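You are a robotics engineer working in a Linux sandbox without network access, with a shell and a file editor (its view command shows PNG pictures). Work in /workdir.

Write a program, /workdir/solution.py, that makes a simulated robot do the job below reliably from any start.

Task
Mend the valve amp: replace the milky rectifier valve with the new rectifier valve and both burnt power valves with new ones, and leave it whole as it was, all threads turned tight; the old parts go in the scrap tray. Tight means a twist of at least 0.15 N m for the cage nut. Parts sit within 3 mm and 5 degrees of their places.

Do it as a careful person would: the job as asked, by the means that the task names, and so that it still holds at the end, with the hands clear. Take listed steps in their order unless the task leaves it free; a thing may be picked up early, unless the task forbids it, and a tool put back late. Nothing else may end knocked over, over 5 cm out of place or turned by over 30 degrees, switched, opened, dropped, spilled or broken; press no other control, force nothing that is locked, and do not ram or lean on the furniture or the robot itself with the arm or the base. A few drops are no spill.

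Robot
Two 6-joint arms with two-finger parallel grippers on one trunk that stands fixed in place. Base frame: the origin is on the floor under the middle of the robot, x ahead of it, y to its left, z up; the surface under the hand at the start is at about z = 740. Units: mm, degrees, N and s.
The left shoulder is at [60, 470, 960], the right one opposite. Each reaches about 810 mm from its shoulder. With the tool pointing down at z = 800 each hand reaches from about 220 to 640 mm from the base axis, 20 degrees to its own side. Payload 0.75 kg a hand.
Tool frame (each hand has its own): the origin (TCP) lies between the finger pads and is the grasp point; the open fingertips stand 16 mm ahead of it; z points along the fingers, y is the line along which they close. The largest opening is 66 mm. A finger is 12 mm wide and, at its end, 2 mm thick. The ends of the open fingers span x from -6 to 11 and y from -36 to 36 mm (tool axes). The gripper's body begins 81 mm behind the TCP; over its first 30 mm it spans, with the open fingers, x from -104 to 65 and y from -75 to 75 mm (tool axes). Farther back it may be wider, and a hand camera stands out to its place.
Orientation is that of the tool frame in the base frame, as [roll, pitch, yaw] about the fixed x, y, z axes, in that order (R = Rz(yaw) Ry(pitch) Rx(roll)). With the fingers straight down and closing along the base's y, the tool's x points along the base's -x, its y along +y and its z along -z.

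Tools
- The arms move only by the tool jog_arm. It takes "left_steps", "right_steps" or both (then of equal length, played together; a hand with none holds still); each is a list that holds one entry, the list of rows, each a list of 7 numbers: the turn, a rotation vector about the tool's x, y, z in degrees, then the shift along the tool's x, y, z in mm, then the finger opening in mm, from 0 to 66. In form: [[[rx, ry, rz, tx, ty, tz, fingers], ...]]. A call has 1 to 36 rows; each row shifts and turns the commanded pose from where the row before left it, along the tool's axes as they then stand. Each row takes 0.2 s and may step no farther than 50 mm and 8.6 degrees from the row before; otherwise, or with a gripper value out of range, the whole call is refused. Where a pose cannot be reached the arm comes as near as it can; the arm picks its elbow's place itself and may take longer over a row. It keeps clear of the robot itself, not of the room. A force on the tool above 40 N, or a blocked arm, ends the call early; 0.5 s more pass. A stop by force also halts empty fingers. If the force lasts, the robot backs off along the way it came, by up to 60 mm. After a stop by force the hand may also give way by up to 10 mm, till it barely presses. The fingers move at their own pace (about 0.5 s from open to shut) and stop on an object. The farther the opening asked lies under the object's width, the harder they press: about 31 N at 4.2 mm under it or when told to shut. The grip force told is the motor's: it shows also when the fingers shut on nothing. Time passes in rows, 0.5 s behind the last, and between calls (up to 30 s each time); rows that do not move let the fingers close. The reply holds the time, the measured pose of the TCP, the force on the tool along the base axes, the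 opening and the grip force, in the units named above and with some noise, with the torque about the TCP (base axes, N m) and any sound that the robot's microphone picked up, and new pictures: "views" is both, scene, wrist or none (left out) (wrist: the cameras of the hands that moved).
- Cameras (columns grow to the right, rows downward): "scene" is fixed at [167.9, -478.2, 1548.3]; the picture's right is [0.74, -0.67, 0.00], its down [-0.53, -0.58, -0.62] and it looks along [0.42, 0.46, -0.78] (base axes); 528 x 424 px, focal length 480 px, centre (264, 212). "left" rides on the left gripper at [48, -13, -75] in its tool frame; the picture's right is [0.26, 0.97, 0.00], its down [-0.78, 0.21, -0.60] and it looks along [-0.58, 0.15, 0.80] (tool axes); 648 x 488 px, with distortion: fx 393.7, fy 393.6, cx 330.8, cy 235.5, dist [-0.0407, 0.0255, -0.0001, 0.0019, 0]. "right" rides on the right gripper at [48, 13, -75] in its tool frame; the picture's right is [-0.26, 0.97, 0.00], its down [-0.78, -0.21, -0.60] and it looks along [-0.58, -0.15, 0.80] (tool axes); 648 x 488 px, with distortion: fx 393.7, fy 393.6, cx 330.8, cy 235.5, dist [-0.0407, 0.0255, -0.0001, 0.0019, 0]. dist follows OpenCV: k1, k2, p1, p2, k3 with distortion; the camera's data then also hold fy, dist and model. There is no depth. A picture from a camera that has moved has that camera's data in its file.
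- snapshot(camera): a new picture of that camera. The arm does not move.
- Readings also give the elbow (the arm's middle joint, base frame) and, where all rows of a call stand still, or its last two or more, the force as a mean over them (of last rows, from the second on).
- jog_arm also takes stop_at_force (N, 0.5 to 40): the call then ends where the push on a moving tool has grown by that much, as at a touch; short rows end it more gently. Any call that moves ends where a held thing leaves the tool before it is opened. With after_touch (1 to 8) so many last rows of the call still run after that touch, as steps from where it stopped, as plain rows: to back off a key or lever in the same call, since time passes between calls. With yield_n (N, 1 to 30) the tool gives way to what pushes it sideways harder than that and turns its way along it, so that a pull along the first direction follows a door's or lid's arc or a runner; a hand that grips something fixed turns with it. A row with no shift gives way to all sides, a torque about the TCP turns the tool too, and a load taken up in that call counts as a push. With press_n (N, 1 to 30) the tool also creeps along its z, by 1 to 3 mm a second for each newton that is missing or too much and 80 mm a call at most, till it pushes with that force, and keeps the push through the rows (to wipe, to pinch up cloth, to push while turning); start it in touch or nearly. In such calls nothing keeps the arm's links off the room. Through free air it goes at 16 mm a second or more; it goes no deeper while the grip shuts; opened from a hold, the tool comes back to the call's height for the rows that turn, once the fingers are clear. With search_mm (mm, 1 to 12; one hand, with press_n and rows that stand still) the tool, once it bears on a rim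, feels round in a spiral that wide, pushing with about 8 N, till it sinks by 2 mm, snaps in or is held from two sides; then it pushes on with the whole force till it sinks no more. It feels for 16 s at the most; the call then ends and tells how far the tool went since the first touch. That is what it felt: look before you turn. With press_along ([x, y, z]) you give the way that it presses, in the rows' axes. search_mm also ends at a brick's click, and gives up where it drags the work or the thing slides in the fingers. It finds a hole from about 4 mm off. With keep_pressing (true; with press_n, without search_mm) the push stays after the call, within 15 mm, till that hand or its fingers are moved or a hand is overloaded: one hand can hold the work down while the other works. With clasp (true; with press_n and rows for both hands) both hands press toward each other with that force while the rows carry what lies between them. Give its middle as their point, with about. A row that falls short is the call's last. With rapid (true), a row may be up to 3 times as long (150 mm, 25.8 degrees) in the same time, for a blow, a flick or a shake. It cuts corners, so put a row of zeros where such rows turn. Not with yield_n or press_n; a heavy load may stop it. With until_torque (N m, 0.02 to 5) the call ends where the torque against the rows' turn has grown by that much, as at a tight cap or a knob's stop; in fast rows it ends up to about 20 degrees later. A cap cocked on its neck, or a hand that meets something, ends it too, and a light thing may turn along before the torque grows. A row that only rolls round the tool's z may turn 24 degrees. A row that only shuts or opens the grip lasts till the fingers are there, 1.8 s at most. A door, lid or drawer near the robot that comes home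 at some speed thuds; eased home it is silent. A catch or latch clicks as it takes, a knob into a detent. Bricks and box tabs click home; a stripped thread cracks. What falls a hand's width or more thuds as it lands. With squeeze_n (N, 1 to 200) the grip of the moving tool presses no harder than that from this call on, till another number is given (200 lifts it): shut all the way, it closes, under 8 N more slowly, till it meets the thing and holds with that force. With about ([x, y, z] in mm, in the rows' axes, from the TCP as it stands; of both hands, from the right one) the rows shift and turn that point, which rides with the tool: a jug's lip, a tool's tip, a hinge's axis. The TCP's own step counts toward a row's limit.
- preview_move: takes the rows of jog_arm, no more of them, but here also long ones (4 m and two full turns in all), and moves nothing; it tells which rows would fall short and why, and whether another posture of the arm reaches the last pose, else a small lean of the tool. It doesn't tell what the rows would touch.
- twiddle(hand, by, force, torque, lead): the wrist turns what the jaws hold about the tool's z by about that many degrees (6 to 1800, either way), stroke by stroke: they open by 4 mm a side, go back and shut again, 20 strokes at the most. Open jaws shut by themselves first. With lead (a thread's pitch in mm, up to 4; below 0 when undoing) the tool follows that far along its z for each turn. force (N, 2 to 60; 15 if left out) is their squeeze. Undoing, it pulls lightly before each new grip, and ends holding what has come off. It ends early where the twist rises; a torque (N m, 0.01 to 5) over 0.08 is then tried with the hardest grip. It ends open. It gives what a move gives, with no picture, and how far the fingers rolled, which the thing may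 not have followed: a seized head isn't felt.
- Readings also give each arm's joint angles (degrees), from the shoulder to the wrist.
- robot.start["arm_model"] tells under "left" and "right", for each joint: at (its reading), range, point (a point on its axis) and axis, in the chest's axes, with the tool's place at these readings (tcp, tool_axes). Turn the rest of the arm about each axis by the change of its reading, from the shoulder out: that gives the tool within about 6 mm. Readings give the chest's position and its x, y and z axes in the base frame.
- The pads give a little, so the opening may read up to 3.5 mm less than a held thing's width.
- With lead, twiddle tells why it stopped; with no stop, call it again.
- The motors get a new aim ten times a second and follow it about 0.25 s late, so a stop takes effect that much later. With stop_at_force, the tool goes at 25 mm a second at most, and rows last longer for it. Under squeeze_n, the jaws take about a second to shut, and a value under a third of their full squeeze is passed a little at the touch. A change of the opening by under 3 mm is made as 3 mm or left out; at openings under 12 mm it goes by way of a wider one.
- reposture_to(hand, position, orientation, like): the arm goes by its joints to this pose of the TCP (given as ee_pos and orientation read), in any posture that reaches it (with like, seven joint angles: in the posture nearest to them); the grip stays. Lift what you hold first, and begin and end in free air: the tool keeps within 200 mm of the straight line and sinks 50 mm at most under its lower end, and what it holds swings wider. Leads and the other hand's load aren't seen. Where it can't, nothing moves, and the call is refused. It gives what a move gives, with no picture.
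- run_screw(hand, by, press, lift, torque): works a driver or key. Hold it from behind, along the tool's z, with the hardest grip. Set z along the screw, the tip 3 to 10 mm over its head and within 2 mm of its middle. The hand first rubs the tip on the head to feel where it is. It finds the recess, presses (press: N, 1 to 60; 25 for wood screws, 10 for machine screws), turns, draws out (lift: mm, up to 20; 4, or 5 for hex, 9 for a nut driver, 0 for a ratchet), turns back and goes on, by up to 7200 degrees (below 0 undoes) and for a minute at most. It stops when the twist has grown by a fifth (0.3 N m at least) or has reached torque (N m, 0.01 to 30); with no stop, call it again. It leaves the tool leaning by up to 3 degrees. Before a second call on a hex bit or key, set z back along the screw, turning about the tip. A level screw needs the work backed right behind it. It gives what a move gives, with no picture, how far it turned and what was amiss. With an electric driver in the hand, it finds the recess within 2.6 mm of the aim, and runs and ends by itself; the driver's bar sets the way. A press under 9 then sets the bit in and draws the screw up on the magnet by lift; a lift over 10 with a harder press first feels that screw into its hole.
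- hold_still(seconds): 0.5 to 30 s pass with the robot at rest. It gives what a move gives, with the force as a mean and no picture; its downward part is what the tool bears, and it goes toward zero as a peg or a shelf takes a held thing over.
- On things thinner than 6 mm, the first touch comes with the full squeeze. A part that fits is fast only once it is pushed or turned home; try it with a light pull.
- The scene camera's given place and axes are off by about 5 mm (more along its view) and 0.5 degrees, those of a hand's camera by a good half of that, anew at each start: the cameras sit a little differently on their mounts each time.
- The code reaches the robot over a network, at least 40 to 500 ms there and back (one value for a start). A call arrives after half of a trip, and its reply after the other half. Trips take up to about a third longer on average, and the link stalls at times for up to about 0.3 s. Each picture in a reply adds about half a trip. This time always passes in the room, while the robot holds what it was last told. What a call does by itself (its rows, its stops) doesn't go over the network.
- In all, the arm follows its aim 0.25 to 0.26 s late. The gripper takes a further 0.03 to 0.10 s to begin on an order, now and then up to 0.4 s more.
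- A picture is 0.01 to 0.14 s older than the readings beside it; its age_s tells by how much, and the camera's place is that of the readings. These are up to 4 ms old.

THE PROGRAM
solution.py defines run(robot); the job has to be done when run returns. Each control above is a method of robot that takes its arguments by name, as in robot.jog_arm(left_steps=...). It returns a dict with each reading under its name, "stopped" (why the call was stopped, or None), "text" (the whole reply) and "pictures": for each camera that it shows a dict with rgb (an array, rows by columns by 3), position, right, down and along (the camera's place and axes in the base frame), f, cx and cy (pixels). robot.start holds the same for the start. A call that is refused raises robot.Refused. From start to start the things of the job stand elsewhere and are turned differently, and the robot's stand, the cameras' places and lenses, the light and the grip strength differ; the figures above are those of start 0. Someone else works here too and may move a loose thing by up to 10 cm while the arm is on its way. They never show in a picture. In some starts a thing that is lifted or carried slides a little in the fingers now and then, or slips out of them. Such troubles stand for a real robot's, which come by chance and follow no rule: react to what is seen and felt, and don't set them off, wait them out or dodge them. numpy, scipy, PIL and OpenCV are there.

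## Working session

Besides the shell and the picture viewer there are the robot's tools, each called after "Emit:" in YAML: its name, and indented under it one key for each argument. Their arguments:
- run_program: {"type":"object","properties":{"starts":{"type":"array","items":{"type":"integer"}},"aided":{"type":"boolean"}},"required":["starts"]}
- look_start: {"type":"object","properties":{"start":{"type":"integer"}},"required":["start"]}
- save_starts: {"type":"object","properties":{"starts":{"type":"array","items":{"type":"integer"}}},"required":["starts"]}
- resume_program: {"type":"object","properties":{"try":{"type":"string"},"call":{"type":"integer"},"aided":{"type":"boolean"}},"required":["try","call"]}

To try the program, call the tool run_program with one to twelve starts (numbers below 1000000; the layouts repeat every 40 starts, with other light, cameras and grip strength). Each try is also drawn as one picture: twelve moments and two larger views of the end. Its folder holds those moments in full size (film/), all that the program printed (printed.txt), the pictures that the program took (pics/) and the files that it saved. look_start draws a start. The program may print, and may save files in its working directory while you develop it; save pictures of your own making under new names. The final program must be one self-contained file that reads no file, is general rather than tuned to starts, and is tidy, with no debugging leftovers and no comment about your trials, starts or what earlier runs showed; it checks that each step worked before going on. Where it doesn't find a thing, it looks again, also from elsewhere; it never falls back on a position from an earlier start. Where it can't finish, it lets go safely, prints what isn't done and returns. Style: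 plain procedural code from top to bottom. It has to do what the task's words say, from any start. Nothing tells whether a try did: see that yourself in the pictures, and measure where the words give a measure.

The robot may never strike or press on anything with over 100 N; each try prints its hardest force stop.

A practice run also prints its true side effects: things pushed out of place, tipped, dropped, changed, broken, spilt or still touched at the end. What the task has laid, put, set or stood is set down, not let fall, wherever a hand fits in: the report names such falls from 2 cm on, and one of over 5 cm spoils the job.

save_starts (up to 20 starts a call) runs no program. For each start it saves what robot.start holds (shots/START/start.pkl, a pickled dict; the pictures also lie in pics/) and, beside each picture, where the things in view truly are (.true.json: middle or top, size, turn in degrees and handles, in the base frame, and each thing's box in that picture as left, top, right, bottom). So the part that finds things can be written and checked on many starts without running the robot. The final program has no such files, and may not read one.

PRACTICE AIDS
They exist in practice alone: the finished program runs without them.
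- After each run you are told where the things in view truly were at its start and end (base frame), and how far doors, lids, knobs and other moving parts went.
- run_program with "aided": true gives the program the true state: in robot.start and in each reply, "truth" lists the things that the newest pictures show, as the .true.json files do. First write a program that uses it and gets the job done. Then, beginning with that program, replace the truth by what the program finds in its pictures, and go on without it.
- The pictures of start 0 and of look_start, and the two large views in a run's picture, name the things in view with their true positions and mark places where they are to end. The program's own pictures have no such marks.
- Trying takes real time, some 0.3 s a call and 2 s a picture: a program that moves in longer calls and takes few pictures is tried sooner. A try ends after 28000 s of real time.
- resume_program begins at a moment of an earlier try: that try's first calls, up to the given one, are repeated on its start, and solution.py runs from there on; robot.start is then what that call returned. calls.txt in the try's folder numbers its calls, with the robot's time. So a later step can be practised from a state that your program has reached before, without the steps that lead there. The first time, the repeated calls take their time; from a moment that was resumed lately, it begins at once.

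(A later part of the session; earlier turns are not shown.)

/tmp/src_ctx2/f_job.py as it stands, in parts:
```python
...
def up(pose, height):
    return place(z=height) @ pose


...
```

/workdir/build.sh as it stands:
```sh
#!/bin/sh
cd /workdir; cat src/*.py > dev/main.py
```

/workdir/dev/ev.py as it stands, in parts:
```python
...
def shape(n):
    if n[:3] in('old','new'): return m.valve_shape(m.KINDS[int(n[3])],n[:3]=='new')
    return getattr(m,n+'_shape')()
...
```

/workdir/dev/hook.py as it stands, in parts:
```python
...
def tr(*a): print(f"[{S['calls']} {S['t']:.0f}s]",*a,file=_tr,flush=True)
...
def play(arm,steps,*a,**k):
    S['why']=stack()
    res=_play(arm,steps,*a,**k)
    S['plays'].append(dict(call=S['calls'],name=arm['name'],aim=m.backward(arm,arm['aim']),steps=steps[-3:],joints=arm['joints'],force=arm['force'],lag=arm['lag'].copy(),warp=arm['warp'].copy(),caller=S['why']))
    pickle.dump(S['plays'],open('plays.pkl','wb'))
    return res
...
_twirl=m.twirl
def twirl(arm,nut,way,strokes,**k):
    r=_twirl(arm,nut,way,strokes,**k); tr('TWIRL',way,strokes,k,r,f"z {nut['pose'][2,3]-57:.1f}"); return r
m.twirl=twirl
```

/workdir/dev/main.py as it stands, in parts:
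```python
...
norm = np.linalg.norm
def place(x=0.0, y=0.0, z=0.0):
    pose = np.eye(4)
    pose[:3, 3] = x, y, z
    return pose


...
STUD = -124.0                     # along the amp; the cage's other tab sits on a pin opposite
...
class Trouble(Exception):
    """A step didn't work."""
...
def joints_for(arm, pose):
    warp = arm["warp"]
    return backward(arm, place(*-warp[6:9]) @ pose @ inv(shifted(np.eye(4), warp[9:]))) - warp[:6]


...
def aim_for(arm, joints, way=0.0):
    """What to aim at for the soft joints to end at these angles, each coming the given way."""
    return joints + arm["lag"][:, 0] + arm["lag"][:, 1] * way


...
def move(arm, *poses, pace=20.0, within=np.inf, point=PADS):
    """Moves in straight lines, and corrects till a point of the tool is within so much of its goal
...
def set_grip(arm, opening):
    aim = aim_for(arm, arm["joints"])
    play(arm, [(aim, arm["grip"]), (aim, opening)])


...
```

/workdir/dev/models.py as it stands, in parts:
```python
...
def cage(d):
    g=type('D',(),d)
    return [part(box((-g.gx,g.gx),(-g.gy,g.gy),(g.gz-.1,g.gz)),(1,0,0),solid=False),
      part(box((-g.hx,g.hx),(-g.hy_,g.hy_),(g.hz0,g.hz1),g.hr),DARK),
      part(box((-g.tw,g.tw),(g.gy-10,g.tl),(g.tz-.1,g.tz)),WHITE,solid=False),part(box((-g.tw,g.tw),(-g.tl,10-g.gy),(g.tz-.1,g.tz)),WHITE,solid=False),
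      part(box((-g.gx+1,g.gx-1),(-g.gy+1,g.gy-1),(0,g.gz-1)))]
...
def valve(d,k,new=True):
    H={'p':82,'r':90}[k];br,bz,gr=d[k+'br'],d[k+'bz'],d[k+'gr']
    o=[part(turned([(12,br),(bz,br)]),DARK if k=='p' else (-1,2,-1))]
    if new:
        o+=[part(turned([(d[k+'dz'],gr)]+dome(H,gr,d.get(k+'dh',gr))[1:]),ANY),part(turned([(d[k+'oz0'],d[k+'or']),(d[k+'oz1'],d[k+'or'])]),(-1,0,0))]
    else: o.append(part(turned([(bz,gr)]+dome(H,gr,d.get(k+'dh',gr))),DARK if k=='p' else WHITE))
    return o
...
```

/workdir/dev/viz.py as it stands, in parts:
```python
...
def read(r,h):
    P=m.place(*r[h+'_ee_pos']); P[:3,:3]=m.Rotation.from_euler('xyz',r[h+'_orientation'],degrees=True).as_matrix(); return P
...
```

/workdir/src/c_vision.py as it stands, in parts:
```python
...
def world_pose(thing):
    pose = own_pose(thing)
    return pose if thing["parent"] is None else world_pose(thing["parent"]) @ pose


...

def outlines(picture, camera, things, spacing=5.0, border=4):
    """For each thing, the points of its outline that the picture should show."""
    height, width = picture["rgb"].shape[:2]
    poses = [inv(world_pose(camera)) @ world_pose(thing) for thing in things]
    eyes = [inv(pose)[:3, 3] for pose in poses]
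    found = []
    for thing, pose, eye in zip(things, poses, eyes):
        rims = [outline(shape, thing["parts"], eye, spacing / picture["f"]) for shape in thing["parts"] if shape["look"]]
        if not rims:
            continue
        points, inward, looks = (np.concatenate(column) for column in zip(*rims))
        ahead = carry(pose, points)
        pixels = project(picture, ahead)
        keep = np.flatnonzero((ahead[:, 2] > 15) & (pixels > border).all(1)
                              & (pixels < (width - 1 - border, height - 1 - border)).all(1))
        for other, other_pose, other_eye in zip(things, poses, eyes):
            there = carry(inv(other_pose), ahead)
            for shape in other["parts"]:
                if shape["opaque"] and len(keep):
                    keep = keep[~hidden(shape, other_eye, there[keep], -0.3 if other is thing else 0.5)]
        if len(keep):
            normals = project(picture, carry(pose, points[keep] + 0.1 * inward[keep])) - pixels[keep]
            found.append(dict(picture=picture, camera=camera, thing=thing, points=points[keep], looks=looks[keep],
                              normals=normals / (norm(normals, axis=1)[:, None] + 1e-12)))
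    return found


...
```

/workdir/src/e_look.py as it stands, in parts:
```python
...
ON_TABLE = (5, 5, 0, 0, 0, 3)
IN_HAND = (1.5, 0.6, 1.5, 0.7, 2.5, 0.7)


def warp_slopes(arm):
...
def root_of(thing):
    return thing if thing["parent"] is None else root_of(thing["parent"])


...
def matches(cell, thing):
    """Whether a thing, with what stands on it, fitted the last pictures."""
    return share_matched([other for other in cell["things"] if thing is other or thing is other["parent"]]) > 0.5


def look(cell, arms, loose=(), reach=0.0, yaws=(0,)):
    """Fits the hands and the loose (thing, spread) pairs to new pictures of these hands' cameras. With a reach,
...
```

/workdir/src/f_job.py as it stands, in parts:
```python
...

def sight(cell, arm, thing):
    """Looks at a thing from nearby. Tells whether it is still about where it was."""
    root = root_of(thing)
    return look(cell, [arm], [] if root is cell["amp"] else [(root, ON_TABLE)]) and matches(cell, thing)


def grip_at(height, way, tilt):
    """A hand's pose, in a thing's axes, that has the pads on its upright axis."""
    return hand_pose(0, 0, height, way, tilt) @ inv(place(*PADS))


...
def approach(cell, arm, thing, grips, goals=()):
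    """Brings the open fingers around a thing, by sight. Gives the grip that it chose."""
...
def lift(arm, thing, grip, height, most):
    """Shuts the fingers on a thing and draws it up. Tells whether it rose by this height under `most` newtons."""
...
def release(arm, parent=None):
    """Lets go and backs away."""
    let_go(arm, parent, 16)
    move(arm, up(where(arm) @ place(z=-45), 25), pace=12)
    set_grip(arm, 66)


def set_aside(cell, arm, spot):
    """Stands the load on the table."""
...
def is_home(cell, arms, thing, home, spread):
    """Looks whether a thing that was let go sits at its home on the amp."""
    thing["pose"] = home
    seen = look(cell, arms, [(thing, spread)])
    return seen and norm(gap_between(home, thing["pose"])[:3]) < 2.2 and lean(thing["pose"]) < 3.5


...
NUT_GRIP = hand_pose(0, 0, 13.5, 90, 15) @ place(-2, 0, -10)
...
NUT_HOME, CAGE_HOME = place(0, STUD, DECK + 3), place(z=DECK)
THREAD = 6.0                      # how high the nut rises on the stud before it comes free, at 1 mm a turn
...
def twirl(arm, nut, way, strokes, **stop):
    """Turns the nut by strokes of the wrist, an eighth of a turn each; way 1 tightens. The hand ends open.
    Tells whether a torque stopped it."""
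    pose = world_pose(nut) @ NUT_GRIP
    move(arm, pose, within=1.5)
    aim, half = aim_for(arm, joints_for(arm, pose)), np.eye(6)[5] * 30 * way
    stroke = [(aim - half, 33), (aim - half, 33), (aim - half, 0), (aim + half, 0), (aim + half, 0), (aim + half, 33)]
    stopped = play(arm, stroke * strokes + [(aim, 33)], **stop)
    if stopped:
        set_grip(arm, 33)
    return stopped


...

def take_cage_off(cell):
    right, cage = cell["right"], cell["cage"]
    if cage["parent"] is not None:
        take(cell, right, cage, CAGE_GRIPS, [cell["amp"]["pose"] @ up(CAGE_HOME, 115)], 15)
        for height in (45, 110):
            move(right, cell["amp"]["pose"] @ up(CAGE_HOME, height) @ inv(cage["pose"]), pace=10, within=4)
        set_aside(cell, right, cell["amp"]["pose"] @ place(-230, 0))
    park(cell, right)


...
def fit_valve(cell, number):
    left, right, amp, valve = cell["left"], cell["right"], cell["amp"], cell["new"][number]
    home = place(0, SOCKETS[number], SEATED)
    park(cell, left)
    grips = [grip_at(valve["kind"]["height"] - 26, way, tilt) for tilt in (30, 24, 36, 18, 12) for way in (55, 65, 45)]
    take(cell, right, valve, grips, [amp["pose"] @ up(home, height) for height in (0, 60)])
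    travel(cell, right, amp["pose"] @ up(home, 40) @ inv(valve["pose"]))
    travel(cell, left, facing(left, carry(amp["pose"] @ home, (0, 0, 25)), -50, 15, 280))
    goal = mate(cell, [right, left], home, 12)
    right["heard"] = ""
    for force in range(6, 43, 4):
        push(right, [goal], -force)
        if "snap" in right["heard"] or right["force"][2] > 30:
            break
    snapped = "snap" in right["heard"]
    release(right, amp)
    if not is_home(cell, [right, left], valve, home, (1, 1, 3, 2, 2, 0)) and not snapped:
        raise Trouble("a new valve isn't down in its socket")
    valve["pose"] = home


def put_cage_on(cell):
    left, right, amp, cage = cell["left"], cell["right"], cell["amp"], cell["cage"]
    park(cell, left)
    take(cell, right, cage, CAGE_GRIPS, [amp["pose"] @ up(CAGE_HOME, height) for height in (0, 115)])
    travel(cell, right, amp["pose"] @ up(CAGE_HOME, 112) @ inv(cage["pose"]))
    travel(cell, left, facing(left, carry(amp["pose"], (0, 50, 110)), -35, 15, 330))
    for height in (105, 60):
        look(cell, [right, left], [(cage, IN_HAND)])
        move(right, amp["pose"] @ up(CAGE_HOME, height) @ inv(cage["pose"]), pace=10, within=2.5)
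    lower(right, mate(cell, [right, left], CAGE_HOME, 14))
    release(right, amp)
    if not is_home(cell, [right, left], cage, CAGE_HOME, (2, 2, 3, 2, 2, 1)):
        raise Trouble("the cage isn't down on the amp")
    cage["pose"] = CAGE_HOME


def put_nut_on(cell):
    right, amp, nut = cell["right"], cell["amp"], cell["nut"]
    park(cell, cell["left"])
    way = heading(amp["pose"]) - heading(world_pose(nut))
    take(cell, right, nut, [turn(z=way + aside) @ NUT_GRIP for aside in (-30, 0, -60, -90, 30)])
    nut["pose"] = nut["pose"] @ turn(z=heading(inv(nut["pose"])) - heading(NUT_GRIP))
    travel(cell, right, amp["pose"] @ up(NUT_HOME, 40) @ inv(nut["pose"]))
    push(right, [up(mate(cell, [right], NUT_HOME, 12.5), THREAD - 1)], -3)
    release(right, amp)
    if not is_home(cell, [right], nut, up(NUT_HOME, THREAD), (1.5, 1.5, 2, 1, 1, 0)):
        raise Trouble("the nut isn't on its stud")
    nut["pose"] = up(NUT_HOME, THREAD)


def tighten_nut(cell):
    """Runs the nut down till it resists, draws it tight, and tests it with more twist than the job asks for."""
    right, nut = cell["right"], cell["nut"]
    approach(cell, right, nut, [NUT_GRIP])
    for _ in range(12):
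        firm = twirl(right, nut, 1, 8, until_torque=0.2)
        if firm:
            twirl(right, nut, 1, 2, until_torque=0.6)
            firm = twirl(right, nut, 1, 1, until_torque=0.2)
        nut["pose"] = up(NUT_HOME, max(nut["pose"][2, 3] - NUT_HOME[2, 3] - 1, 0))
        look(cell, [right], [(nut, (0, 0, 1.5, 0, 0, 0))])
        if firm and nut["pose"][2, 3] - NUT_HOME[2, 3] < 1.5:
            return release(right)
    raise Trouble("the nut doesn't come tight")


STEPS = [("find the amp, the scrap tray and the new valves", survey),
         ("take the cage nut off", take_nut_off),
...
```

View /workdir/v/m.png

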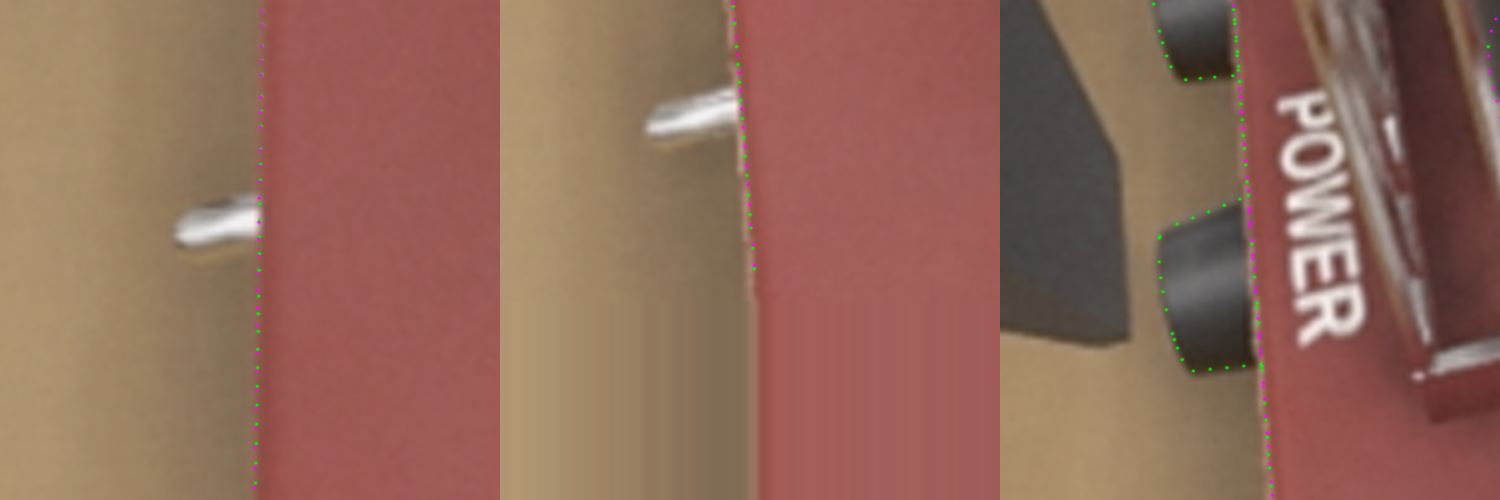

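```bash
cd /workdir; python3 - <<'E'
p='src/c_vision.py'; s=open(p).read()
s=s.replace('''def outlines(picture''','''def shows(shape, eye):
    """Whether a part has a look and, if it is flat, isn't seen edge-on."""
    offset = eye - shape["points"].mean(0)
    return shape["look"] and (np.abs(offset[np.ptp(shape["points"], axis=0) < 0.3]) > 0.08 * norm(offset)).all()


def outlines(picture''')
s=s.replace('''for shape in thing["parts"] if shape["look"]]''','''for shape in thing["parts"] if shows(shape, eye)]''')
open(p,'w').write(s)
p='src/e_look.py'; s=open(p).read()
s=s.replace('''IN_HAND = (1.5, 0.6, 1.5, 0.7, 2.5, 0.7)
''','''IN_HAND = (1.5, 0.6, 1.5, 0.7, 2.5, 0.7)
IN_PLACE = (0.5, 0.5, 0.5, 0.2, 0.2, 0.1)
''')
open(p,'w').write(s)
p='src/f_job.py'; s=open(p).read()
a=s.index('def sight'); b=s.index('def grip_at')
s=s[:a]+'''def sight(cell, arm, thing):
    """Looks at a thing from nearby. Tells whether it is still about where it was."""
    root = root_of(thing)
    loose = [(root, ON_TABLE)] * (root is not cell["amp"]) + [(thing, IN_PLACE)] * (root is not thing)
    return look(cell, [arm], loose) and matches(cell, thing)


'''+s[b:]
s=s.replace('''        raise Trouble("a new valve isn't down in its socket")
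    valve["pose"] = home
''','''        raise Trouble("a new valve isn't down in its socket")
''')
s=s.replace('''        raise Trouble("the cage isn't down on the amp")
    cage["pose"] = CAGE_HOME
''','''        raise Trouble("the cage isn't down on the amp")
''')
s=s.replace('''        raise Trouble("the nut isn't on its stud")
    nut["pose"] = up(NUT_HOME, THREAD)
''','''        raise Trouble("the nut isn't on its stud")
''')
s=s.replace('''        nut["pose"] = up(NUT_HOME, max(nut["pose"][2, 3] - NUT_HOME[2, 3] - 1, 0))
        look(cell, [right], [(nut, (0, 0, 1.5, 0, 0, 0))])''','''        nut["pose"] = up(NUT_HOME, max(nut["pose"][2, 3] - NUT_HOME[2, 3] - 1, 0))
        look(cell, [right], [(nut, (0.3, 0.3, 1.5, 0, 0, 0))])''')
s=s.replace('''    pose = world_pose(nut) @ NUT_GRIP
    move(arm, pose, within=1.5)''','''    pose = world_pose(nut["parent"]) @ place(0, STUD, nut["pose"][2, 3]) @ NUT_GRIP
    move(arm, pose, within=1.5)''')
open(p,'w').write(s)
E
./build.sh
```

```text
(no output)
```

Emit:
resume_program:
  try: "028_start12"
  call: 301
  aided: true

```text
start 12: the program crashed; ended at 1137 s after 126 calls; force stops 0; side effects: none; picture: runs/033_start12/film.png
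truly, at the start (base frame, mm): valve cage middle [501.0, -50.0, 854.0], turned -90.0 degrees; new rectifier valve middle [527.0, -285.0, 789.0], turned -105.0 degrees; new power valve middle [465.0, -268.0, 785.0], turned -105.0 degrees; new power valve middle [404.0, -251.0, 785.0], turned -105.0 degrees; cage nut middle [501.0, -174.0, 806.0], turned -90.0 degrees; milky rectifier valve middle [501.0, 7.0, 841.0], turned -90.0 degrees; burnt power valve middle [501.0, -50.0, 837.0], turned -90.0 degrees; burnt power valve middle [501.0, -107.0, 837.0], turned -90.0 degrees; scrap tray top [537.0, 230.0, 744.0], turned -90.0 degrees; valve holder middle [465.0, -268.0, 748.0], turned -105.0 degrees; valve amplifier middle [540.0, -50.0, 800.0], turned -90.0 degrees; tailpiece spacer middle [472.0, -385.0, 746.0], turned -90.0 degrees; thumb nut middle [527.0, -385.0, 748.0], turned -90.0 degrees
truly, at the end (base frame, mm): valve cage middle [504.0, -50.0, 854.0], turned -89.0 degrees; new rectifier valve middle [503.0, 8.0, 841.0], turned -90.0 degrees; new power valve middle [504.0, -49.0, 837.0], turned -90.0 degrees; new power valve middle [504.0, -106.0, 837.0], turned -92.0 degrees; cage nut middle [505.0, -173.0, 806.0], turned -91.0 degrees; milky rectifier valve middle [538.0, 267.0, 761.0], turned 80.0 degrees; burnt power valve middle [536.0, 227.0, 759.0], turned 81.0 degrees; burnt power valve middle [538.0, 187.0, 759.0], turned 87.0 degrees; scrap tray top [537.0, 227.0, 744.0], turned -89.0 degrees; valve holder middle [477.0, -262.0, 748.0], turned -104.0 degrees; valve amplifier middle [543.0, -49.0, 800.0], turned -89.0 degrees; thumb nut middle [527.0, -385.0, 748.0], turned -90.0 degrees; tailpiece spacer middle [472.0, -385.0, 746.0],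 turned -90.0 degrees; tone knob middle [582.0, -385.0, 750.0], turned -90.0 degrees; thumb nut middle [527.0, -440.0, 748.0], turned -90.0 degrees; thumbwheel middle [472.0, -440.0, 746.0], turned -90.0 degrees
Traceback (most recent call last):
  File "solution.py", line 8, in run
    for text,step,*args in STEPS[10:]: step(cell,*args)
                                       ~~~~^^^^^^^^^^^^
  File "/workdir/dev/main.py", line 1206, in tighten_nut
    raise Trouble("the nut doesn't come tight")
main.Trouble: the nut doesn't come tight
```

```bash
cd /workdir; grep -E "TWIRL|HOME|truth|torque grew|LOOK" runs/033_start12/trace.txt | cut -c1-170
```

```text
[304 697s] LOOK sight ok amp 0.96/227 r[-0.9 -0.6  0.6 -0.1 -0.  -0.1] nut 0.96/49 d[ 0.3 -0.1  0.   0.   0.   0. ] 1.4s
[306 700s] LOOK sight ok amp 0.89/211 r[-0.2 -0.1  0.5  0.  -0.   0. ] nut 0.84/62 d[0.2 0.  0.  0.  0.  0.1] 1.3s
[316 722s] LOOK mate ok amp 0.56/150 r[-0.2  0.5  1.5  0.1 -0.1 -0.1] nut 0.80/62 d[ 0.2  0.3 -0.   0.4 -0.  -0. ] 1.2s
[320 728s] LOOK mate ok amp 0.58/142 r[-0.7 -0.   0.3  0.  -0.  -0. ] nut 0.83/61 d[ 0.   0.  -0.1 -0.2  0.  -0. ] 1.2s
[322 730s] LOOK mate ok amp 0.60/141 r[-0.7 -0.1  0.4 -0.1 -0.  -0. ] nut 0.85/61 d[ 0.   0.  -0.  -0.1  0.  -0. ] 1.2s
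[328 741s] LOOK is_home ok amp 0.79/285 r[-1.1 -0.2 -0.2 -0.1  0.2  0.1] nut 0.82/51 d[-0.6  0.3 -0.6  0.  -0.1  0. ] 1.4s
[328 741s] HOME nut True [-0.6  0.3 -0.6  0.  -0.1  0. ]
[330 744s] LOOK sight ok amp 0.77/304 r[-1.  -0.2  0.4 -0.   0.1  0. ] nut 0.83/49 d[-0.1  0.1 -0.  -0.  -0.   0. ] 1.3s
[332 746s] LOOK sight ok amp 0.75/252 r[-0.9 -0.3  1.  -0.  -0.   0. ] nut 0.85/61 d[ 0.  -0.1 -0.2 -0.   0.   0. ] 1.3s
[338 779s] TWIRL 1 8 {'until_torque': 0.2} False z 5.1
[339 779s] LOOK tighten_nut ok amp 0.67/131 r[-0.4 -0.2 -0.2 -0.2  0.  -0. ] nut 0.70/79 d[-0.2  0.1  0.2  0.   0.   0. ] 1.2s
[339 779s]   truth cage nut [500.0, -174.0, 811.0] -49.0 0
[343 808s] TWIRL 1 8 {'until_torque': 0.2} False z 4.4
[344 808s] LOOK tighten_nut ok amp 0.66/131 r[-0.8  0.   0.1 -0.2  0.1  0.1] nut 0.71/79 d[-0.1  0.   0.4  0.   0.   0. ] 1.3s
[344 808s]   truth cage nut [501.0, -174.0, 810.0] -50.0 0
[348 837s] TWIRL 1 8 {'until_torque': 0.2} False z 3.7
[349 837s] LOOK tighten_nut ok amp 0.65/133 r[-1.2 -0.2  0.3 -0.3  0.4  0. ] nut 0.70/79 d[-0.1 -0.1  0.3  0.   0.   0. ] 1.5s
[349 837s]   truth cage nut [501.0, -173.0, 809.0] -50.0 0
[353 866s] TWIRL 1 8 {'until_torque': 0.2} False z 3.0
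[354 866s] LOOK tighten_nut ok amp 0.64/134 r[-1.2  0.3  0.6  0.2  0.3  0.1] nut 0.69/78 d[-0.1  1.1 -0.9  0.   0.   0. ] 1.8s
[354 866s]   truth cage nut [501.0, -173.0, 808.0] -51.0 0
[358 894s] TWIRL 1 8 {'until_torque': 0.2} False z 1.1
[359 894s] LOOK tighten_nut ok amp 0.67/132 r[-1.2  0.2  0.7  0.1  0.5  0. ] nut 0.61/80 d[-0.4  0.   1.   0.   0.   0. ] 1.5s
[359 894s]   truth cage nut [502.0, -173.0, 807.0] -48.0 0
[364 925s] TWIRL 1 8 {'until_torque': 0.2} False z 1.2
[365 925s] LOOK tighten_nut ok amp 0.67/131 r[-0.9  0.1  0.8  0.1  0.3 -0. ] nut 0.60/80 d[-0.7  0.2 -0.   0.   0.   0. ] 1.8s
[365 925s]   truth cage nut [502.0, -173.0, 806.0] -49.0 0
[368 941s] twirl r 36 {'until_torque': 0.2} [ 505.3 -182.5  819.6] F [ 3.1 -1.   0.7] Tz -0.06 gap 21.9 stopped in row 3 (right hand): the torque grew by the amount asked
[369 942s] TWIRL 1 8 {'until_torque': 0.2} True z 0.1
[372 953s] TWIRL 1 2 {'until_torque': 0.6} False z 0.1
[375 962s] TWIRL 1 1 {'until_torque': 0.2} False z 0.1
[376 962s] LOOK tighten_nut ok amp 0.66/136 r[-0.8  0.8  0.1 -0.1  0.2  0.2] nut 0.63/78 d[-0.5  1.2 -0.6  0.   0.   0. ] 1.8s
[376 962s]   truth cage nut [503.0, -173.0, 806.0] -88.0 0
[380 979s] twirl r 36 {'until_torque': 0.2} [ 506.5 -186.3  820.1] F [-1.  -6.4  0.5] Tz -0.19 gap 19.7 stopped in row 3 (right hand): the torque grew by the amount asked
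[381 980s] TWIRL 1 8 {'until_torque': 0.2} True z -0.6
[384 992s] TWIRL 1 2 {'until_torque': 0.6} False z -0.6
[386 998s] TWIRL 1 1 {'until_torque': 0.2} False z -0.6
[387 998s] LOOK tighten_nut ok amp 0.66/137 r[-0.5  0.4  0.4  0.   0.   0.1] nut 0.56/80 d[-0.6  0.   0.2  0.   0.   0. ] 1.6s
[387 998s]   truth cage nut [504.0, -173.0, 806.0] -89.0 0
[390 1014s] twirl r 36 {'until_torque': 0.2} [ 506.  -182.5  818.7] F [ 3.3 -0.5 -0.1] Tz -0.05 gap 21.9 stopped in row 3 (right hand): the torque grew by the amount aske
[391 1015s] TWIRL 1 8 {'until_torque': 0.2} True z 0.2
[394 1026s] TWIRL 1 2 {'until_torque': 0.6} False z 0.2
[396 1033s] TWIRL 1 1 {'until_torque': 0.2} False z 0.2
[397 1033s] LOOK tighten_nut ok amp 0.67/138 r[-0.7  0.3  0.3 -0.   0.   0. ] nut 0.58/80 d[-0.6  0.   0.1  0.   0.   0. ] 1.5s
[397 1033s]   truth cage nut [504.0, -173.0, 806.0] -89.0 0
[400 1048s] twirl r 36 {'until_torque': 0.2} [ 506.5 -182.6  819.3] F [ 2.7 -0.9 -0.4] Tz -0.05 gap 21.6 stopped in row 3 (right hand): the torque grew by the amount aske
[401 1050s] TWIRL 1 8 {'until_torque': 0.2} True z 0.1
[403 1059s] TWIRL 1 2 {'until_torque': 0.6} False z 0.1
[405 1066s] TWIRL 1 1 {'until_torque': 0.2} False z 0.1
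[406 1066s] LOOK tighten_nut ok amp 0.68/138 r[-0.7 -0.1  0.5  0.1  0.1 -0. ] nut 0.56/80 d[-0.7  0.3 -0.2  0.   0.   0. ] 1.8s
[406 1066s]   truth cage nut [504.0, -173.0, 806.0] -90.0 0
[409 1081s] twirl r 36 {'until_torque': 0.2} [ 507.1 -186.1  818.5] F [-3.5 -7.2  1.6] Tz -0.21 gap 19.7 stopped in row 3 (right hand): the torque grew by the amount aske
[410 1083s] TWIRL 1 8 {'until_torque': 0.2} True z -0.2
[415 1098s] TWIRL 1 2 {'until_torque': 0.6} False z -0.2
[417 1104s] TWIRL 1 1 {'until_torque': 0.2} False z -0.2
[418 1104s] LOOK tighten_nut ok amp 0.67/141 r[-0.7 -0.   0.  -0.2  0.   0.1] nut 0.61/80 d[-0.7  0.1  0.   0.   0.   0. ] 1.5s
[418 1104s]   truth cage nut [505.0, -173.0, 806.0] -91.0 0
[421 1120s] twirl r 36 {'until_torque': 0.2} [ 507.2 -185.1  818.3] F [-3.4 -5.6  1.5] Tz -0.18 gap 20.2 stopped in row 3 (right hand): the torque grew by the amount aske
[422 1121s] TWIRL 1 8 {'until_torque': 0.2} True z 0.0
[424 1130s] TWIRL 1 2 {'until_torque': 0.6} False z 0.0
[426 1137s] TWIRL 1 1 {'until_torque': 0.2} False z 0.0
[427 1137s] LOOK tighten_nut ok amp 0.68/139 r[-0.8 -0.1  0.3 -0.1 -0.  -0. ] nut 0.59/80 d[-0.5  0.1  0.1  0.   0.   0. ] 1.5s
[427 1137s]   truth cage nut [505.0, -173.0, 806.0] -91.0 0
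```

```bash
cd /workdir
python3 - <<'E'
p='src/f_job.py'; s=open(p).read()
a=s.index('def twirl'); b=s.index('def take_cage_off')
s=s[:a]+'''def twirl(arm, nut, way, rounds, torque):
    """Turns the nut by rounds of three strokes of the wrist, an eighth of a turn each; way 1 tightens.
    The hand ends open. Tells whether the nut resisted with this torque."""
    pose = world_pose(nut["parent"]) @ place(0, STUD, nut["pose"][2, 3]) @ NUT_GRIP
    move(arm, pose, within=1.5)
    aim, half = aim_for(arm, joints_for(arm, pose)), np.eye(6)[5] * 30 * way
    regrip = [(aim - half, 33), (aim - half, 33), (aim - half, 0)]
    stroke = [(aim + half, 0), (aim + half, 0), (aim + half, 33)]
    for _ in range(rounds):
        play(arm, regrip, rest=0)
        if abs(arm["gap"] + 1.6 - nut["width"]) > 5:
            raise Trouble("the fingers missed the nut")
        if play(arm, (stroke + regrip) * 2 + stroke, rest=0, until_torque=torque):
            set_grip(arm, 33)
            return True
        nut["pose"][2, 3] = np.clip(nut["pose"][2, 3] - way * 3 / 8, NUT_HOME[2, 3], NUT_HOME[2, 3] + THREAD)
    play(arm, [(aim, 33)])
    return False


def take_nut_off(cell):
    right, nut = cell["right"], cell["nut"]
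    if nut["parent"] is cell["amp"]:
        approach(cell, right, nut, [NUT_GRIP])
        for count in range(12):
            twirl(right, nut, -1, 3, 1.5)
            if count >= 5 and lift(right, nut, NUT_GRIP, 5, 7):
                break
            set_grip(right, 33)
        else:
            raise Trouble("the nut doesn't come off")
    if right["load"] is nut:
        set_aside(cell, right, cell["amp"]["pose"] @ place(-130, -60))


'''+s[b:]
a=s.index('def tighten_nut'); b=s.index('STEPS = [')
s=s[:a]+'''def tighten_nut(cell):
    """Runs the nut down till it is seen to be down and resists more twist than the job asks for, three times over."""
    right, nut = cell["right"], cell["nut"]
    approach(cell, right, nut, [NUT_GRIP])
    for _ in range(10):
        firm = all(twirl(right, nut, 1, rounds, 0.2) for rounds in (3, 1, 1))
        nut["pose"][:2] = NUT_HOME[:2]
        look(cell, [right], [(nut, (0, 0, 1.5, 0, 0, 0))])
        if firm and nut["pose"][2, 3] < NUT_HOME[2, 3] + 1.8:
            return release(right)
    raise Trouble("the nut doesn't come tight")


'''+s[b:]
s=s.replace('''        nut["pose"][:2] = NUT_HOME[:2]
''','''        nut["pose"] = place(0, STUD, nut["pose"][2, 3])
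''')
s=s.replace('''    thing["pose"] = home
    seen = look''','''    thing["pose"] = home.copy()
    seen = look''')
open(p,'w').write(s)
p='dev/hook.py'; s=open(p).read()
s=s.replace("def twirl(arm,nut,way,strokes,**k):\n    r=_twirl(arm,nut,way,strokes,**k); tr('TWIRL',way,strokes,k,r,","def twirl(arm,nut,*a):\n    r=_twirl(arm,nut,*a); tr('TWIRL',a,r,")
open(p,'w').write(s)
E
./build.sh
```

```text
(no output)
```

```bash
cd /workdir && ls && wc -l src/*.py && cat solution.py && cat build.sh && cat dev/hook.py
```

```text
build.sh
dev
f.sh
mont.py
pics
runs
shots
solution.py
src
start0
tab.py
trace.txt
v
  102 src/a_geom.py
   91 src/b_shapes.py
  291 src/c_vision.py
  278 src/d_arm.py
  136 src/e_look.py
  325 src/f_job.py
 1223 total
import sys; sys.path.insert(0,'/workdir/dev')
import hook; from hook import say,checkpoint,rel,truth,tr,S
from main import *
import main as m, viz
def run(robot):
    robot=hook.Robot(robot)
    cell=hook.restore('028_start12','s9')
    for text,step,*args in STEPS[10:]: step(cell,*args)
    park(cell,cell['right'])
#!/bin/sh
cd /workdir; cat src/*.py > dev/main.py
"""dev harness: logs calls, saves overlays of all fits, checkpoints"""
import sys, pickle, time, os, glob, cv2, numpy as np
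import main as m, viz
np.set_printoptions(precision=1,suppress=True,linewidth=220)
S=dict(calls=0,looks=0,robot=None,t=0,views=None,obs=[],base=0)
_tr=open('trace.txt','a')
def tr(*a): print(f"[{S['calls']} {S['t']:.0f}s]",*a,file=_tr,flush=True)
def say(*a): print(f"[{S['calls']}]",*a); tr(*a)
class Robot:
    def __init__(s,r): s._r=r; s.start=r.start; s.Refused=r.Refused; S['robot']=s
    def __reduce__(s): return (get_robot,())
    def __getattr__(s,n):
        f=getattr(s._r,n)
        def call(**k):
            r=f(**k); S['calls']+=1; S['t']=r.get('t',S['t']); S['reply']=r
            if r.get('truth'): S['truth']=r['truth']
            if n!='snapshot':
                h=k.get('hand') or ('left' if 'left_steps' in k else 'right')
                rows=k.get(h+'_steps',[[]])[0]
                extra={a:b for a,b in r.items() if not a.startswith(('left_','right_','chest','left joints','right joints')) and a not in('stopped','text','t','pictures','truth')}
                tr(S.get('why') if n=='jog_arm' else n,h[0],len(rows),{a:b for a,b in k.items() if 'steps' not in a and a not in ('views','hand')} or '',np.array(r[h+'_ee_pos']),'F',np.array(r.get(h+'_mean force',r[h+'_wrist_force'])),'Tz',r[h+'_wrist_torque'][2],'gap',r[h+'_finger_gap'],r['stopped'] or '',extra or '')
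            return r
        return call
def get_robot(): return S['robot']
_refine=m.refine
def refine(views,*a,**k):
    S['views']=views; return _refine(views,*a,**k)
m.refine=refine
def name_of(cell,t):
    for k,v in cell.items():
        if v is t: return k
        if isinstance(v,list) and k!='things':
            for i,w in enumerate(v):
                if w is t: return f'{k}{i}'
    return '?'
def save_views(tag):
    key=(S['calls'],tuple(np.round(m.world_pose(t)[:3,3],2).tobytes() for t in S['views'][0][2]))
    if key==S.get('saved'): return
    S['saved']=key
    for i,v in enumerate(S['views']):
        cv2.imwrite(f"fit_{S['calls']:03d}_{i}.jpg",viz.draw(v,text=f"{S['calls']} {tag}"),[1,92])
_fix=m.fix
def fix(*a,**k):
    if sys._getframe(1).f_code.co_name=='find_amp': save_views('find_amp')
    if S.get('pending'): save_views(S['pending']); S['pending']=None
    return _fix(*a,**k)
m.fix=fix
_look=m.look
def look(cell,arms,loose=(),*a,**k):
    t=time.time(); before=[m.where(x) for x in arms]; lb=[x['pose'] for x,_ in loose]
    caller=sys._getframe(1).f_code.co_name
    S['pending']=caller; S['raw']=''
    ok=_look(cell,arms,loose,*a,**k)
    tr('LOOK',caller,'ok' if ok else 'FAILED',f"amp {cell['amp']['match']:.2f}/{cell['amp']['seen']}",*[f"{x['name'][0]}{m.gap_between(b,m.where(x))}" for x,b in zip(arms,before)],
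       *[f"{name_of(cell,x)} {x['match']:.2f}/{x['seen']} d{m.gap_between(b,x['pose'])}" for (x,_),b in zip(loose,lb)],f'{time.time()-t:.1f}s')
    S['pending']=None
    if caller=='tighten_nut': truth('cage nut')
    if not ok: print(f"[{S['calls']}] look failed in",caller)
    S['obs'].append(dict(call=S['calls'],caller=caller,ok=ok,amp=cell['amp']['pose'],seen=cell['amp']['seen']*cell['amp']['match'],
        arms={x['name']:dict(joints=x['joints'],pose=m.where(x),gap=x['gap'],mount=x['camera']['pose'],doubt=x['hand']['doubt'].copy()) for x in arms},
        hands={n:(m.where(cell[n]),cell[n]['gap']) for n in('left','right')},
        things={name_of(cell,x):m.world_pose(x) for x in S['views'][0][2]}))
    pickle.dump(S['obs'],open('obs.pkl','wb'))
    return ok
m.look=look
def checkpoint(cell,name):
    pickle.dump(({k:v for k,v in cell.items() if k!='stop'},S['calls']),open(f'ck_{name}.pkl','wb')); tr('checkpoint',name)
def restore(run,name):
    cell,S['calls']=pickle.load(open(f'/workdir/runs/{run}/ck_{name}.pkl','rb'))
    for t in cell['things']:
        if 'kind' in t: t['kind']=m.RECTIFIER if t['kind']['height']>85 else m.POWER; t['parts']=m.valve_shape(t['kind'],'new' in t['name'])
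        elif hasattr(m,t.get('name',' ').split(' ')[-1]+'_shape'): t['parts']=getattr(m,t['name'].split(' ')[-1]+'_shape')()
    return cell
def rel(cell,pose): return m.gap_between(cell['amp']['pose'],pose)
def snap(robot,cam): return robot.snapshot(camera=cam)
def truth(*words):
    for t in S.get('truth',[]):
        if any(w in t['name'] for w in words): tr('  truth',t['name'],t.get('centre',t.get('top')),t.get('yaw'),t.get('tilt'))

_play=m.play
S['plays']=[]
def play(arm,steps,*a,**k):
    S['why']=stack()
    res=_play(arm,steps,*a,**k)
    S['plays'].append(dict(call=S['calls'],name=arm['name'],aim=m.backward(arm,arm['aim']),steps=steps[-3:],joints=arm['joints'],force=arm['force'],lag=arm['lag'].copy(),warp=arm['warp'].copy(),caller=S['why']))
    pickle.dump(S['plays'],open('plays.pkl','wb'))
    return res
def stack():
    f=sys._getframe(2); n=[]
    while f and f.f_code.co_filename.endswith('main.py'): n.append(f.f_code.co_name); f=f.f_back
    return '<'.join([x for x in n if x!='follow'][:2])
m.play=play

_cal=m.calibrate_camera
def calibrate_camera(arm):
    ok=_cal(arm); tr('CAL',arm['name'],ok,m.gap_between(arm['told_mount'],arm['camera']['pose']),[round(v[2][0]['match'],2) for v in S['views']]); return ok
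m.calibrate_camera=calibrate_camera
_home=m.is_home
def is_home(cell,arms,thing,home,spread):
    ok=_home(cell,arms,thing,home,spread); tr('HOME',name_of(cell,thing),ok,m.gap_between(home,thing['pose'])); return ok
m.is_home=is_home

_twirl=m.twirl
def twirl(arm,nut,*a):
    r=_twirl(arm,nut,*a); tr('TWIRL',a,r,f"z {nut['pose'][2,3]-57:.1f}"); return r
m.twirl=twirl
```

```bash
cd /workdir && cat src/a_geom.py src/b_shapes.py
```

```text
import cv2
import numpy as np
from scipy.spatial import ConvexHull
from scipy.spatial.transform import Rotation

# ---------------------------------------------------------------- poses (4 x 4, mm and degrees)

inv = np.linalg.inv
norm = np.linalg.norm


def place(x=0.0, y=0.0, z=0.0):
    pose = np.eye(4)
    pose[:3, 3] = x, y, z
    return pose


def turn(x=0.0, y=0.0, z=0.0):
    """The pose of a rotation vector."""
    pose = np.eye(4)
    pose[:3, :3] = cv2.Rodrigues(np.radians([x, y, z], dtype=float))[0]
    return pose


def rotvec(matrix):
    return Rotation.from_matrix(matrix[:3, :3]).as_rotvec(degrees=True)


def shifted(pose, step):
    """The pose shifted and turned by six numbers in its own axes."""
    return pose @ place(*step[:3]) @ turn(*step[3:])


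def carry(pose, points):
    return np.asarray(points, float) @ pose[:3, :3].T + pose[:3, 3]


def heading(pose):
    return np.degrees(np.arctan2(pose[1, 0], pose[0, 0]))


def lean(pose):
    return np.degrees(np.arccos(np.clip(pose[2, 2], -1, 1)))


def upright(x, y, z, yaw=0.0):
    return place(x, y, z) @ turn(z=yaw)


def up(pose, height):
    return place(z=height) @ pose


def gap_between(one, two):
    """The second pose in the axes of the first: shift and rotation vector."""
    relative = inv(one) @ two
    return np.concatenate([relative[:3, 3], rotvec(relative)])


def hand_pose(x, y, z, way=0.0, tilt=0.0):
    """Fingers down, then tilted so that they point toward the compass direction `way`."""
    return upright(x, y, z, way) @ turn(y=180 - tilt)


# ---------------------------------------------------------------- shapes: things are sets of convex parts

def part(points, look=None, opaque=True):
    """A convex part. `look` tells how it differs from its surroundings in (light, red, yellow);
    (0, 0, 0) accepts any contrast, and a part without a look is only in the way."""
    points = np.asarray(points, float)
    hull = ConvexHull(points)
    planes = hull.equations
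    one, corner = np.divmod(np.arange(hull.neighbors.size), 3)
    two = hull.neighbors.ravel()
    crease = (one < two) & (norm(planes[one] - planes[two], axis=1) > 1e-6)
    one, two, corner = one[crease], two[crease], corner[crease]
    ends = np.stack([hull.simplices[one, (corner + 1) % 3], hull.simplices[one, (corner + 2) % 3]], 1)
    return dict(points=points, ends=ends, one=planes[one], two=planes[two], look=look, opaque=opaque,
                planes=np.unique(planes.round(6), axis=0))


def box(xs, ys, zs, rounding=0.0):
    """The corner points of a box, which may have rounded edges."""
    signs = np.array([(i, j, k) for i in (-1, 1) for j in (-1, 1) for k in (-1, 1)])
    spans = np.array([xs, ys, zs], float)
    middle, half = spans.mean(1), np.ptp(spans, axis=1) / 2
    if not rounding:
        return middle + signs * half
    ways = np.array([(i, j, k) for i in (0, 1) for j in (0, 1) for k in (0, 1)][1:], float)
    ways /= norm(ways, axis=1)[:, None]
    return (middle + signs[:, None] * (half - rounding + rounding * ways)).reshape(-1, 3)


def turned(profile, x=0.0, y=0.0, sides=32):
    """The points of an upright round body, from its (height, radius) pairs."""
    angles = np.arange(sides) * 2 * np.pi / sides
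    return np.array([(x + r * np.cos(a), y + r * np.sin(a), z) for z, r in profile for a in angles])


def dome(top, radius, height):
    return [(top - height + height * np.sin(a), radius * np.cos(a)) for a in np.radians([0, 18, 36, 54, 72, 85])]



# ---------------------------------------------------------------- the things of the job and the hands

TABLE = 740.0
DECK = 54.0                       # the amp's top, over the table
SOCKETS = (57.0, 0.0, -57.0)      # along the amp, from its middle; the first takes the rectifier
SEATED = 56.0                     # a valve's foot in its socket, over the table
STUD = -124.0                     # along the amp; the cage's other tab sits on a pin opposite
SLOTS = (64.0, 0.0, -64.0)        # along the holder; the first holds the rectifier
RECTIFIER = dict(height=90.5, glass=16.1, base=17.4, mica=13.9)
POWER = dict(height=82.0, glass=14.2, base=15.8, mica=12.4)
KINDS = (RECTIFIER, POWER, POWER)

ANY, DARK, PALE, LIGHTER, DARKER = (0, 0, 0), (-1, -1, -1), (1, -2, 0), (1, 0, 0), (-1, 0, 0)
RED, BRASS, YELLOW = (0, 3, 0), (0, -1, 3), (0, -2, 3)


def rod(low, high, radius, look=None, x=0.0, y=0.0):
    return part(turned([(low, radius), (high, radius)], x, y), look)


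def disc(z, radius, look, x=0.0, y=0.0):
    return part(turned([(z - 0.1, radius), (z, radius)], x, y), look, opaque=False)


def amp_shape():
    """Origin on the table under the middle socket; x points away from the front panel."""
    parts = [part(box((-44, 135.3), (-150, 150), (8.3, DECK), 2)),
             part(np.concatenate([box((x, 135.3), (-150, 150), (z, DECK), 2) for x, z in ((-43, 8.3), (-44, 49))]), RED, opaque=False),
             part(box((-43.8, -43.7), (-148.6, 148.6), (9.6, 52.8)), (1, -2, 1), opaque=False),
             part(box((-66, -44), (-126, -110), (18, 34)), opaque=False),
             part(box((86.7, 116.9), (64.3, 137.7), (DECK, 120.1), 1), DARK),
             part(box((87, 117), (-138.2, -72.3), (DECK, 109.1), 1), DARK),
             part(box((74.6, 129.4), (72, 130), (55.2, 111.8), 5.8), DARK),
             part(box((74.6, 129.4), (-130.2, -80.7), (55.2, 100.6), 5.8), DARK),
             rod(DECK, 68, 3, y=-STUD), rod(DECK, 69.5, 2.8, (0, -2, 0), y=STUD)]
    for y, z, radius in ((32, 105, 15.1), (-8.2, 101, 12.1), (-44.4, 101, 12.1)):
        parts += [rod(DECK, z, radius, None, 104.2, y), disc(z, radius, PALE, 104.2, y)]
    for y in (-40, 10, 60):
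        parts.append(part(carry(place(0, y, 26.1) @ turn(y=-90), turned([(44, 10.6), (58, 8.5)])), (-1, 0, -1)))
    for y in SOCKETS:
        parts += [rod(DECK, 68.1, 16, PALE, y=y), disc(68.1, 4, DARKER, y=y)]
    return parts


def cage_shape():
    """Origin in the middle of its underside."""
    parts = [part(box((-28, 28), (-87, 87), (0, 99))), part(box((-6.7, 6.7), (-30, 30), (100, 120), 3), DARK),
             part(box((-29.1, 29.1), (-88.1, 88.1), (100.1, 100.2)), ANY, opaque=False)]
    for side in (-1, 1):
        parts += [part(box((-12, 12), (80 * side, 135 * side), (2.8, 2.9)), PALE), disc(2.9, 3.3, DARKER, y=side * STUD)]
    return parts


def nut_shape():
    """Origin in the middle of its underside."""
    return [rod(0, 6, 7), rod(6, 18, 12, BRASS), disc(18, 3.2, DARKER)]


def valve_shape(kind, new):
    """Origin at the foot of its spigot."""
    height, glass, base, mica = kind.values()
    cap = dome(height, glass, 11)
    parts = [rod(0, 12, 4), rod(12, 33, base, ANY if kind is RECTIFIER else DARK)]
    if not new:
        return parts + [part(turned([(33, glass)] + cap), ANY if kind is RECTIFIER else DARK)]
    return parts + [part(turned([(33, glass)] + cap), opaque=False), part(turned(cap), ANY),
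                    rod(39.5, 40, mica, LIGHTER), rod(40.4, height - 18, 7.3, DARKER), rod(height - 18, height - 17.5, mica)]


def holder_shape():
    return [part(box((-93.8, 93.8), (-27.8, 27.8), (0, 16.2)), ANY)]


def tray_shape():
    corners = [turned([(0, 11.7), (28.5, 11.7)], x, y, 16) for x in (-63.4, 63.4) for y in (-63.4, 63.4)]
    return [part(np.concatenate(corners), YELLOW, opaque=False)]


def hand_shape(gap, look=None):
    """In the tool's axes; only the fingers' ends can have a look."""
    parts = [part(box((-35, 17), (-75, 75), (-105, -81))), part(box((-35, 25), (-25, 25), (-220, -105))),
             part(box((-104, -50), (-22, 22), (-140, -92))), part(box((42, 66), (-26, 26), (-120, -68)), opaque=False)]
    for side in (-1, 1):
        def piece(*levels):
            return [(x, side * (gap / 2 + y), z) for z, xs, ys in levels for x in xs for y in ys]
        waist = (-30.65, (-17.4, 18.6), (4.3, 20.9))
        parts += [part(piece((16.3, (-1.2, 8.8), (0, 1.75)), waist), look),
                  part(piece((-30, *waist[1:]), (-47, (-28, 28), (5.5, 26)), (-81, (-20, 20), (6, 26))))]
    return parts
```

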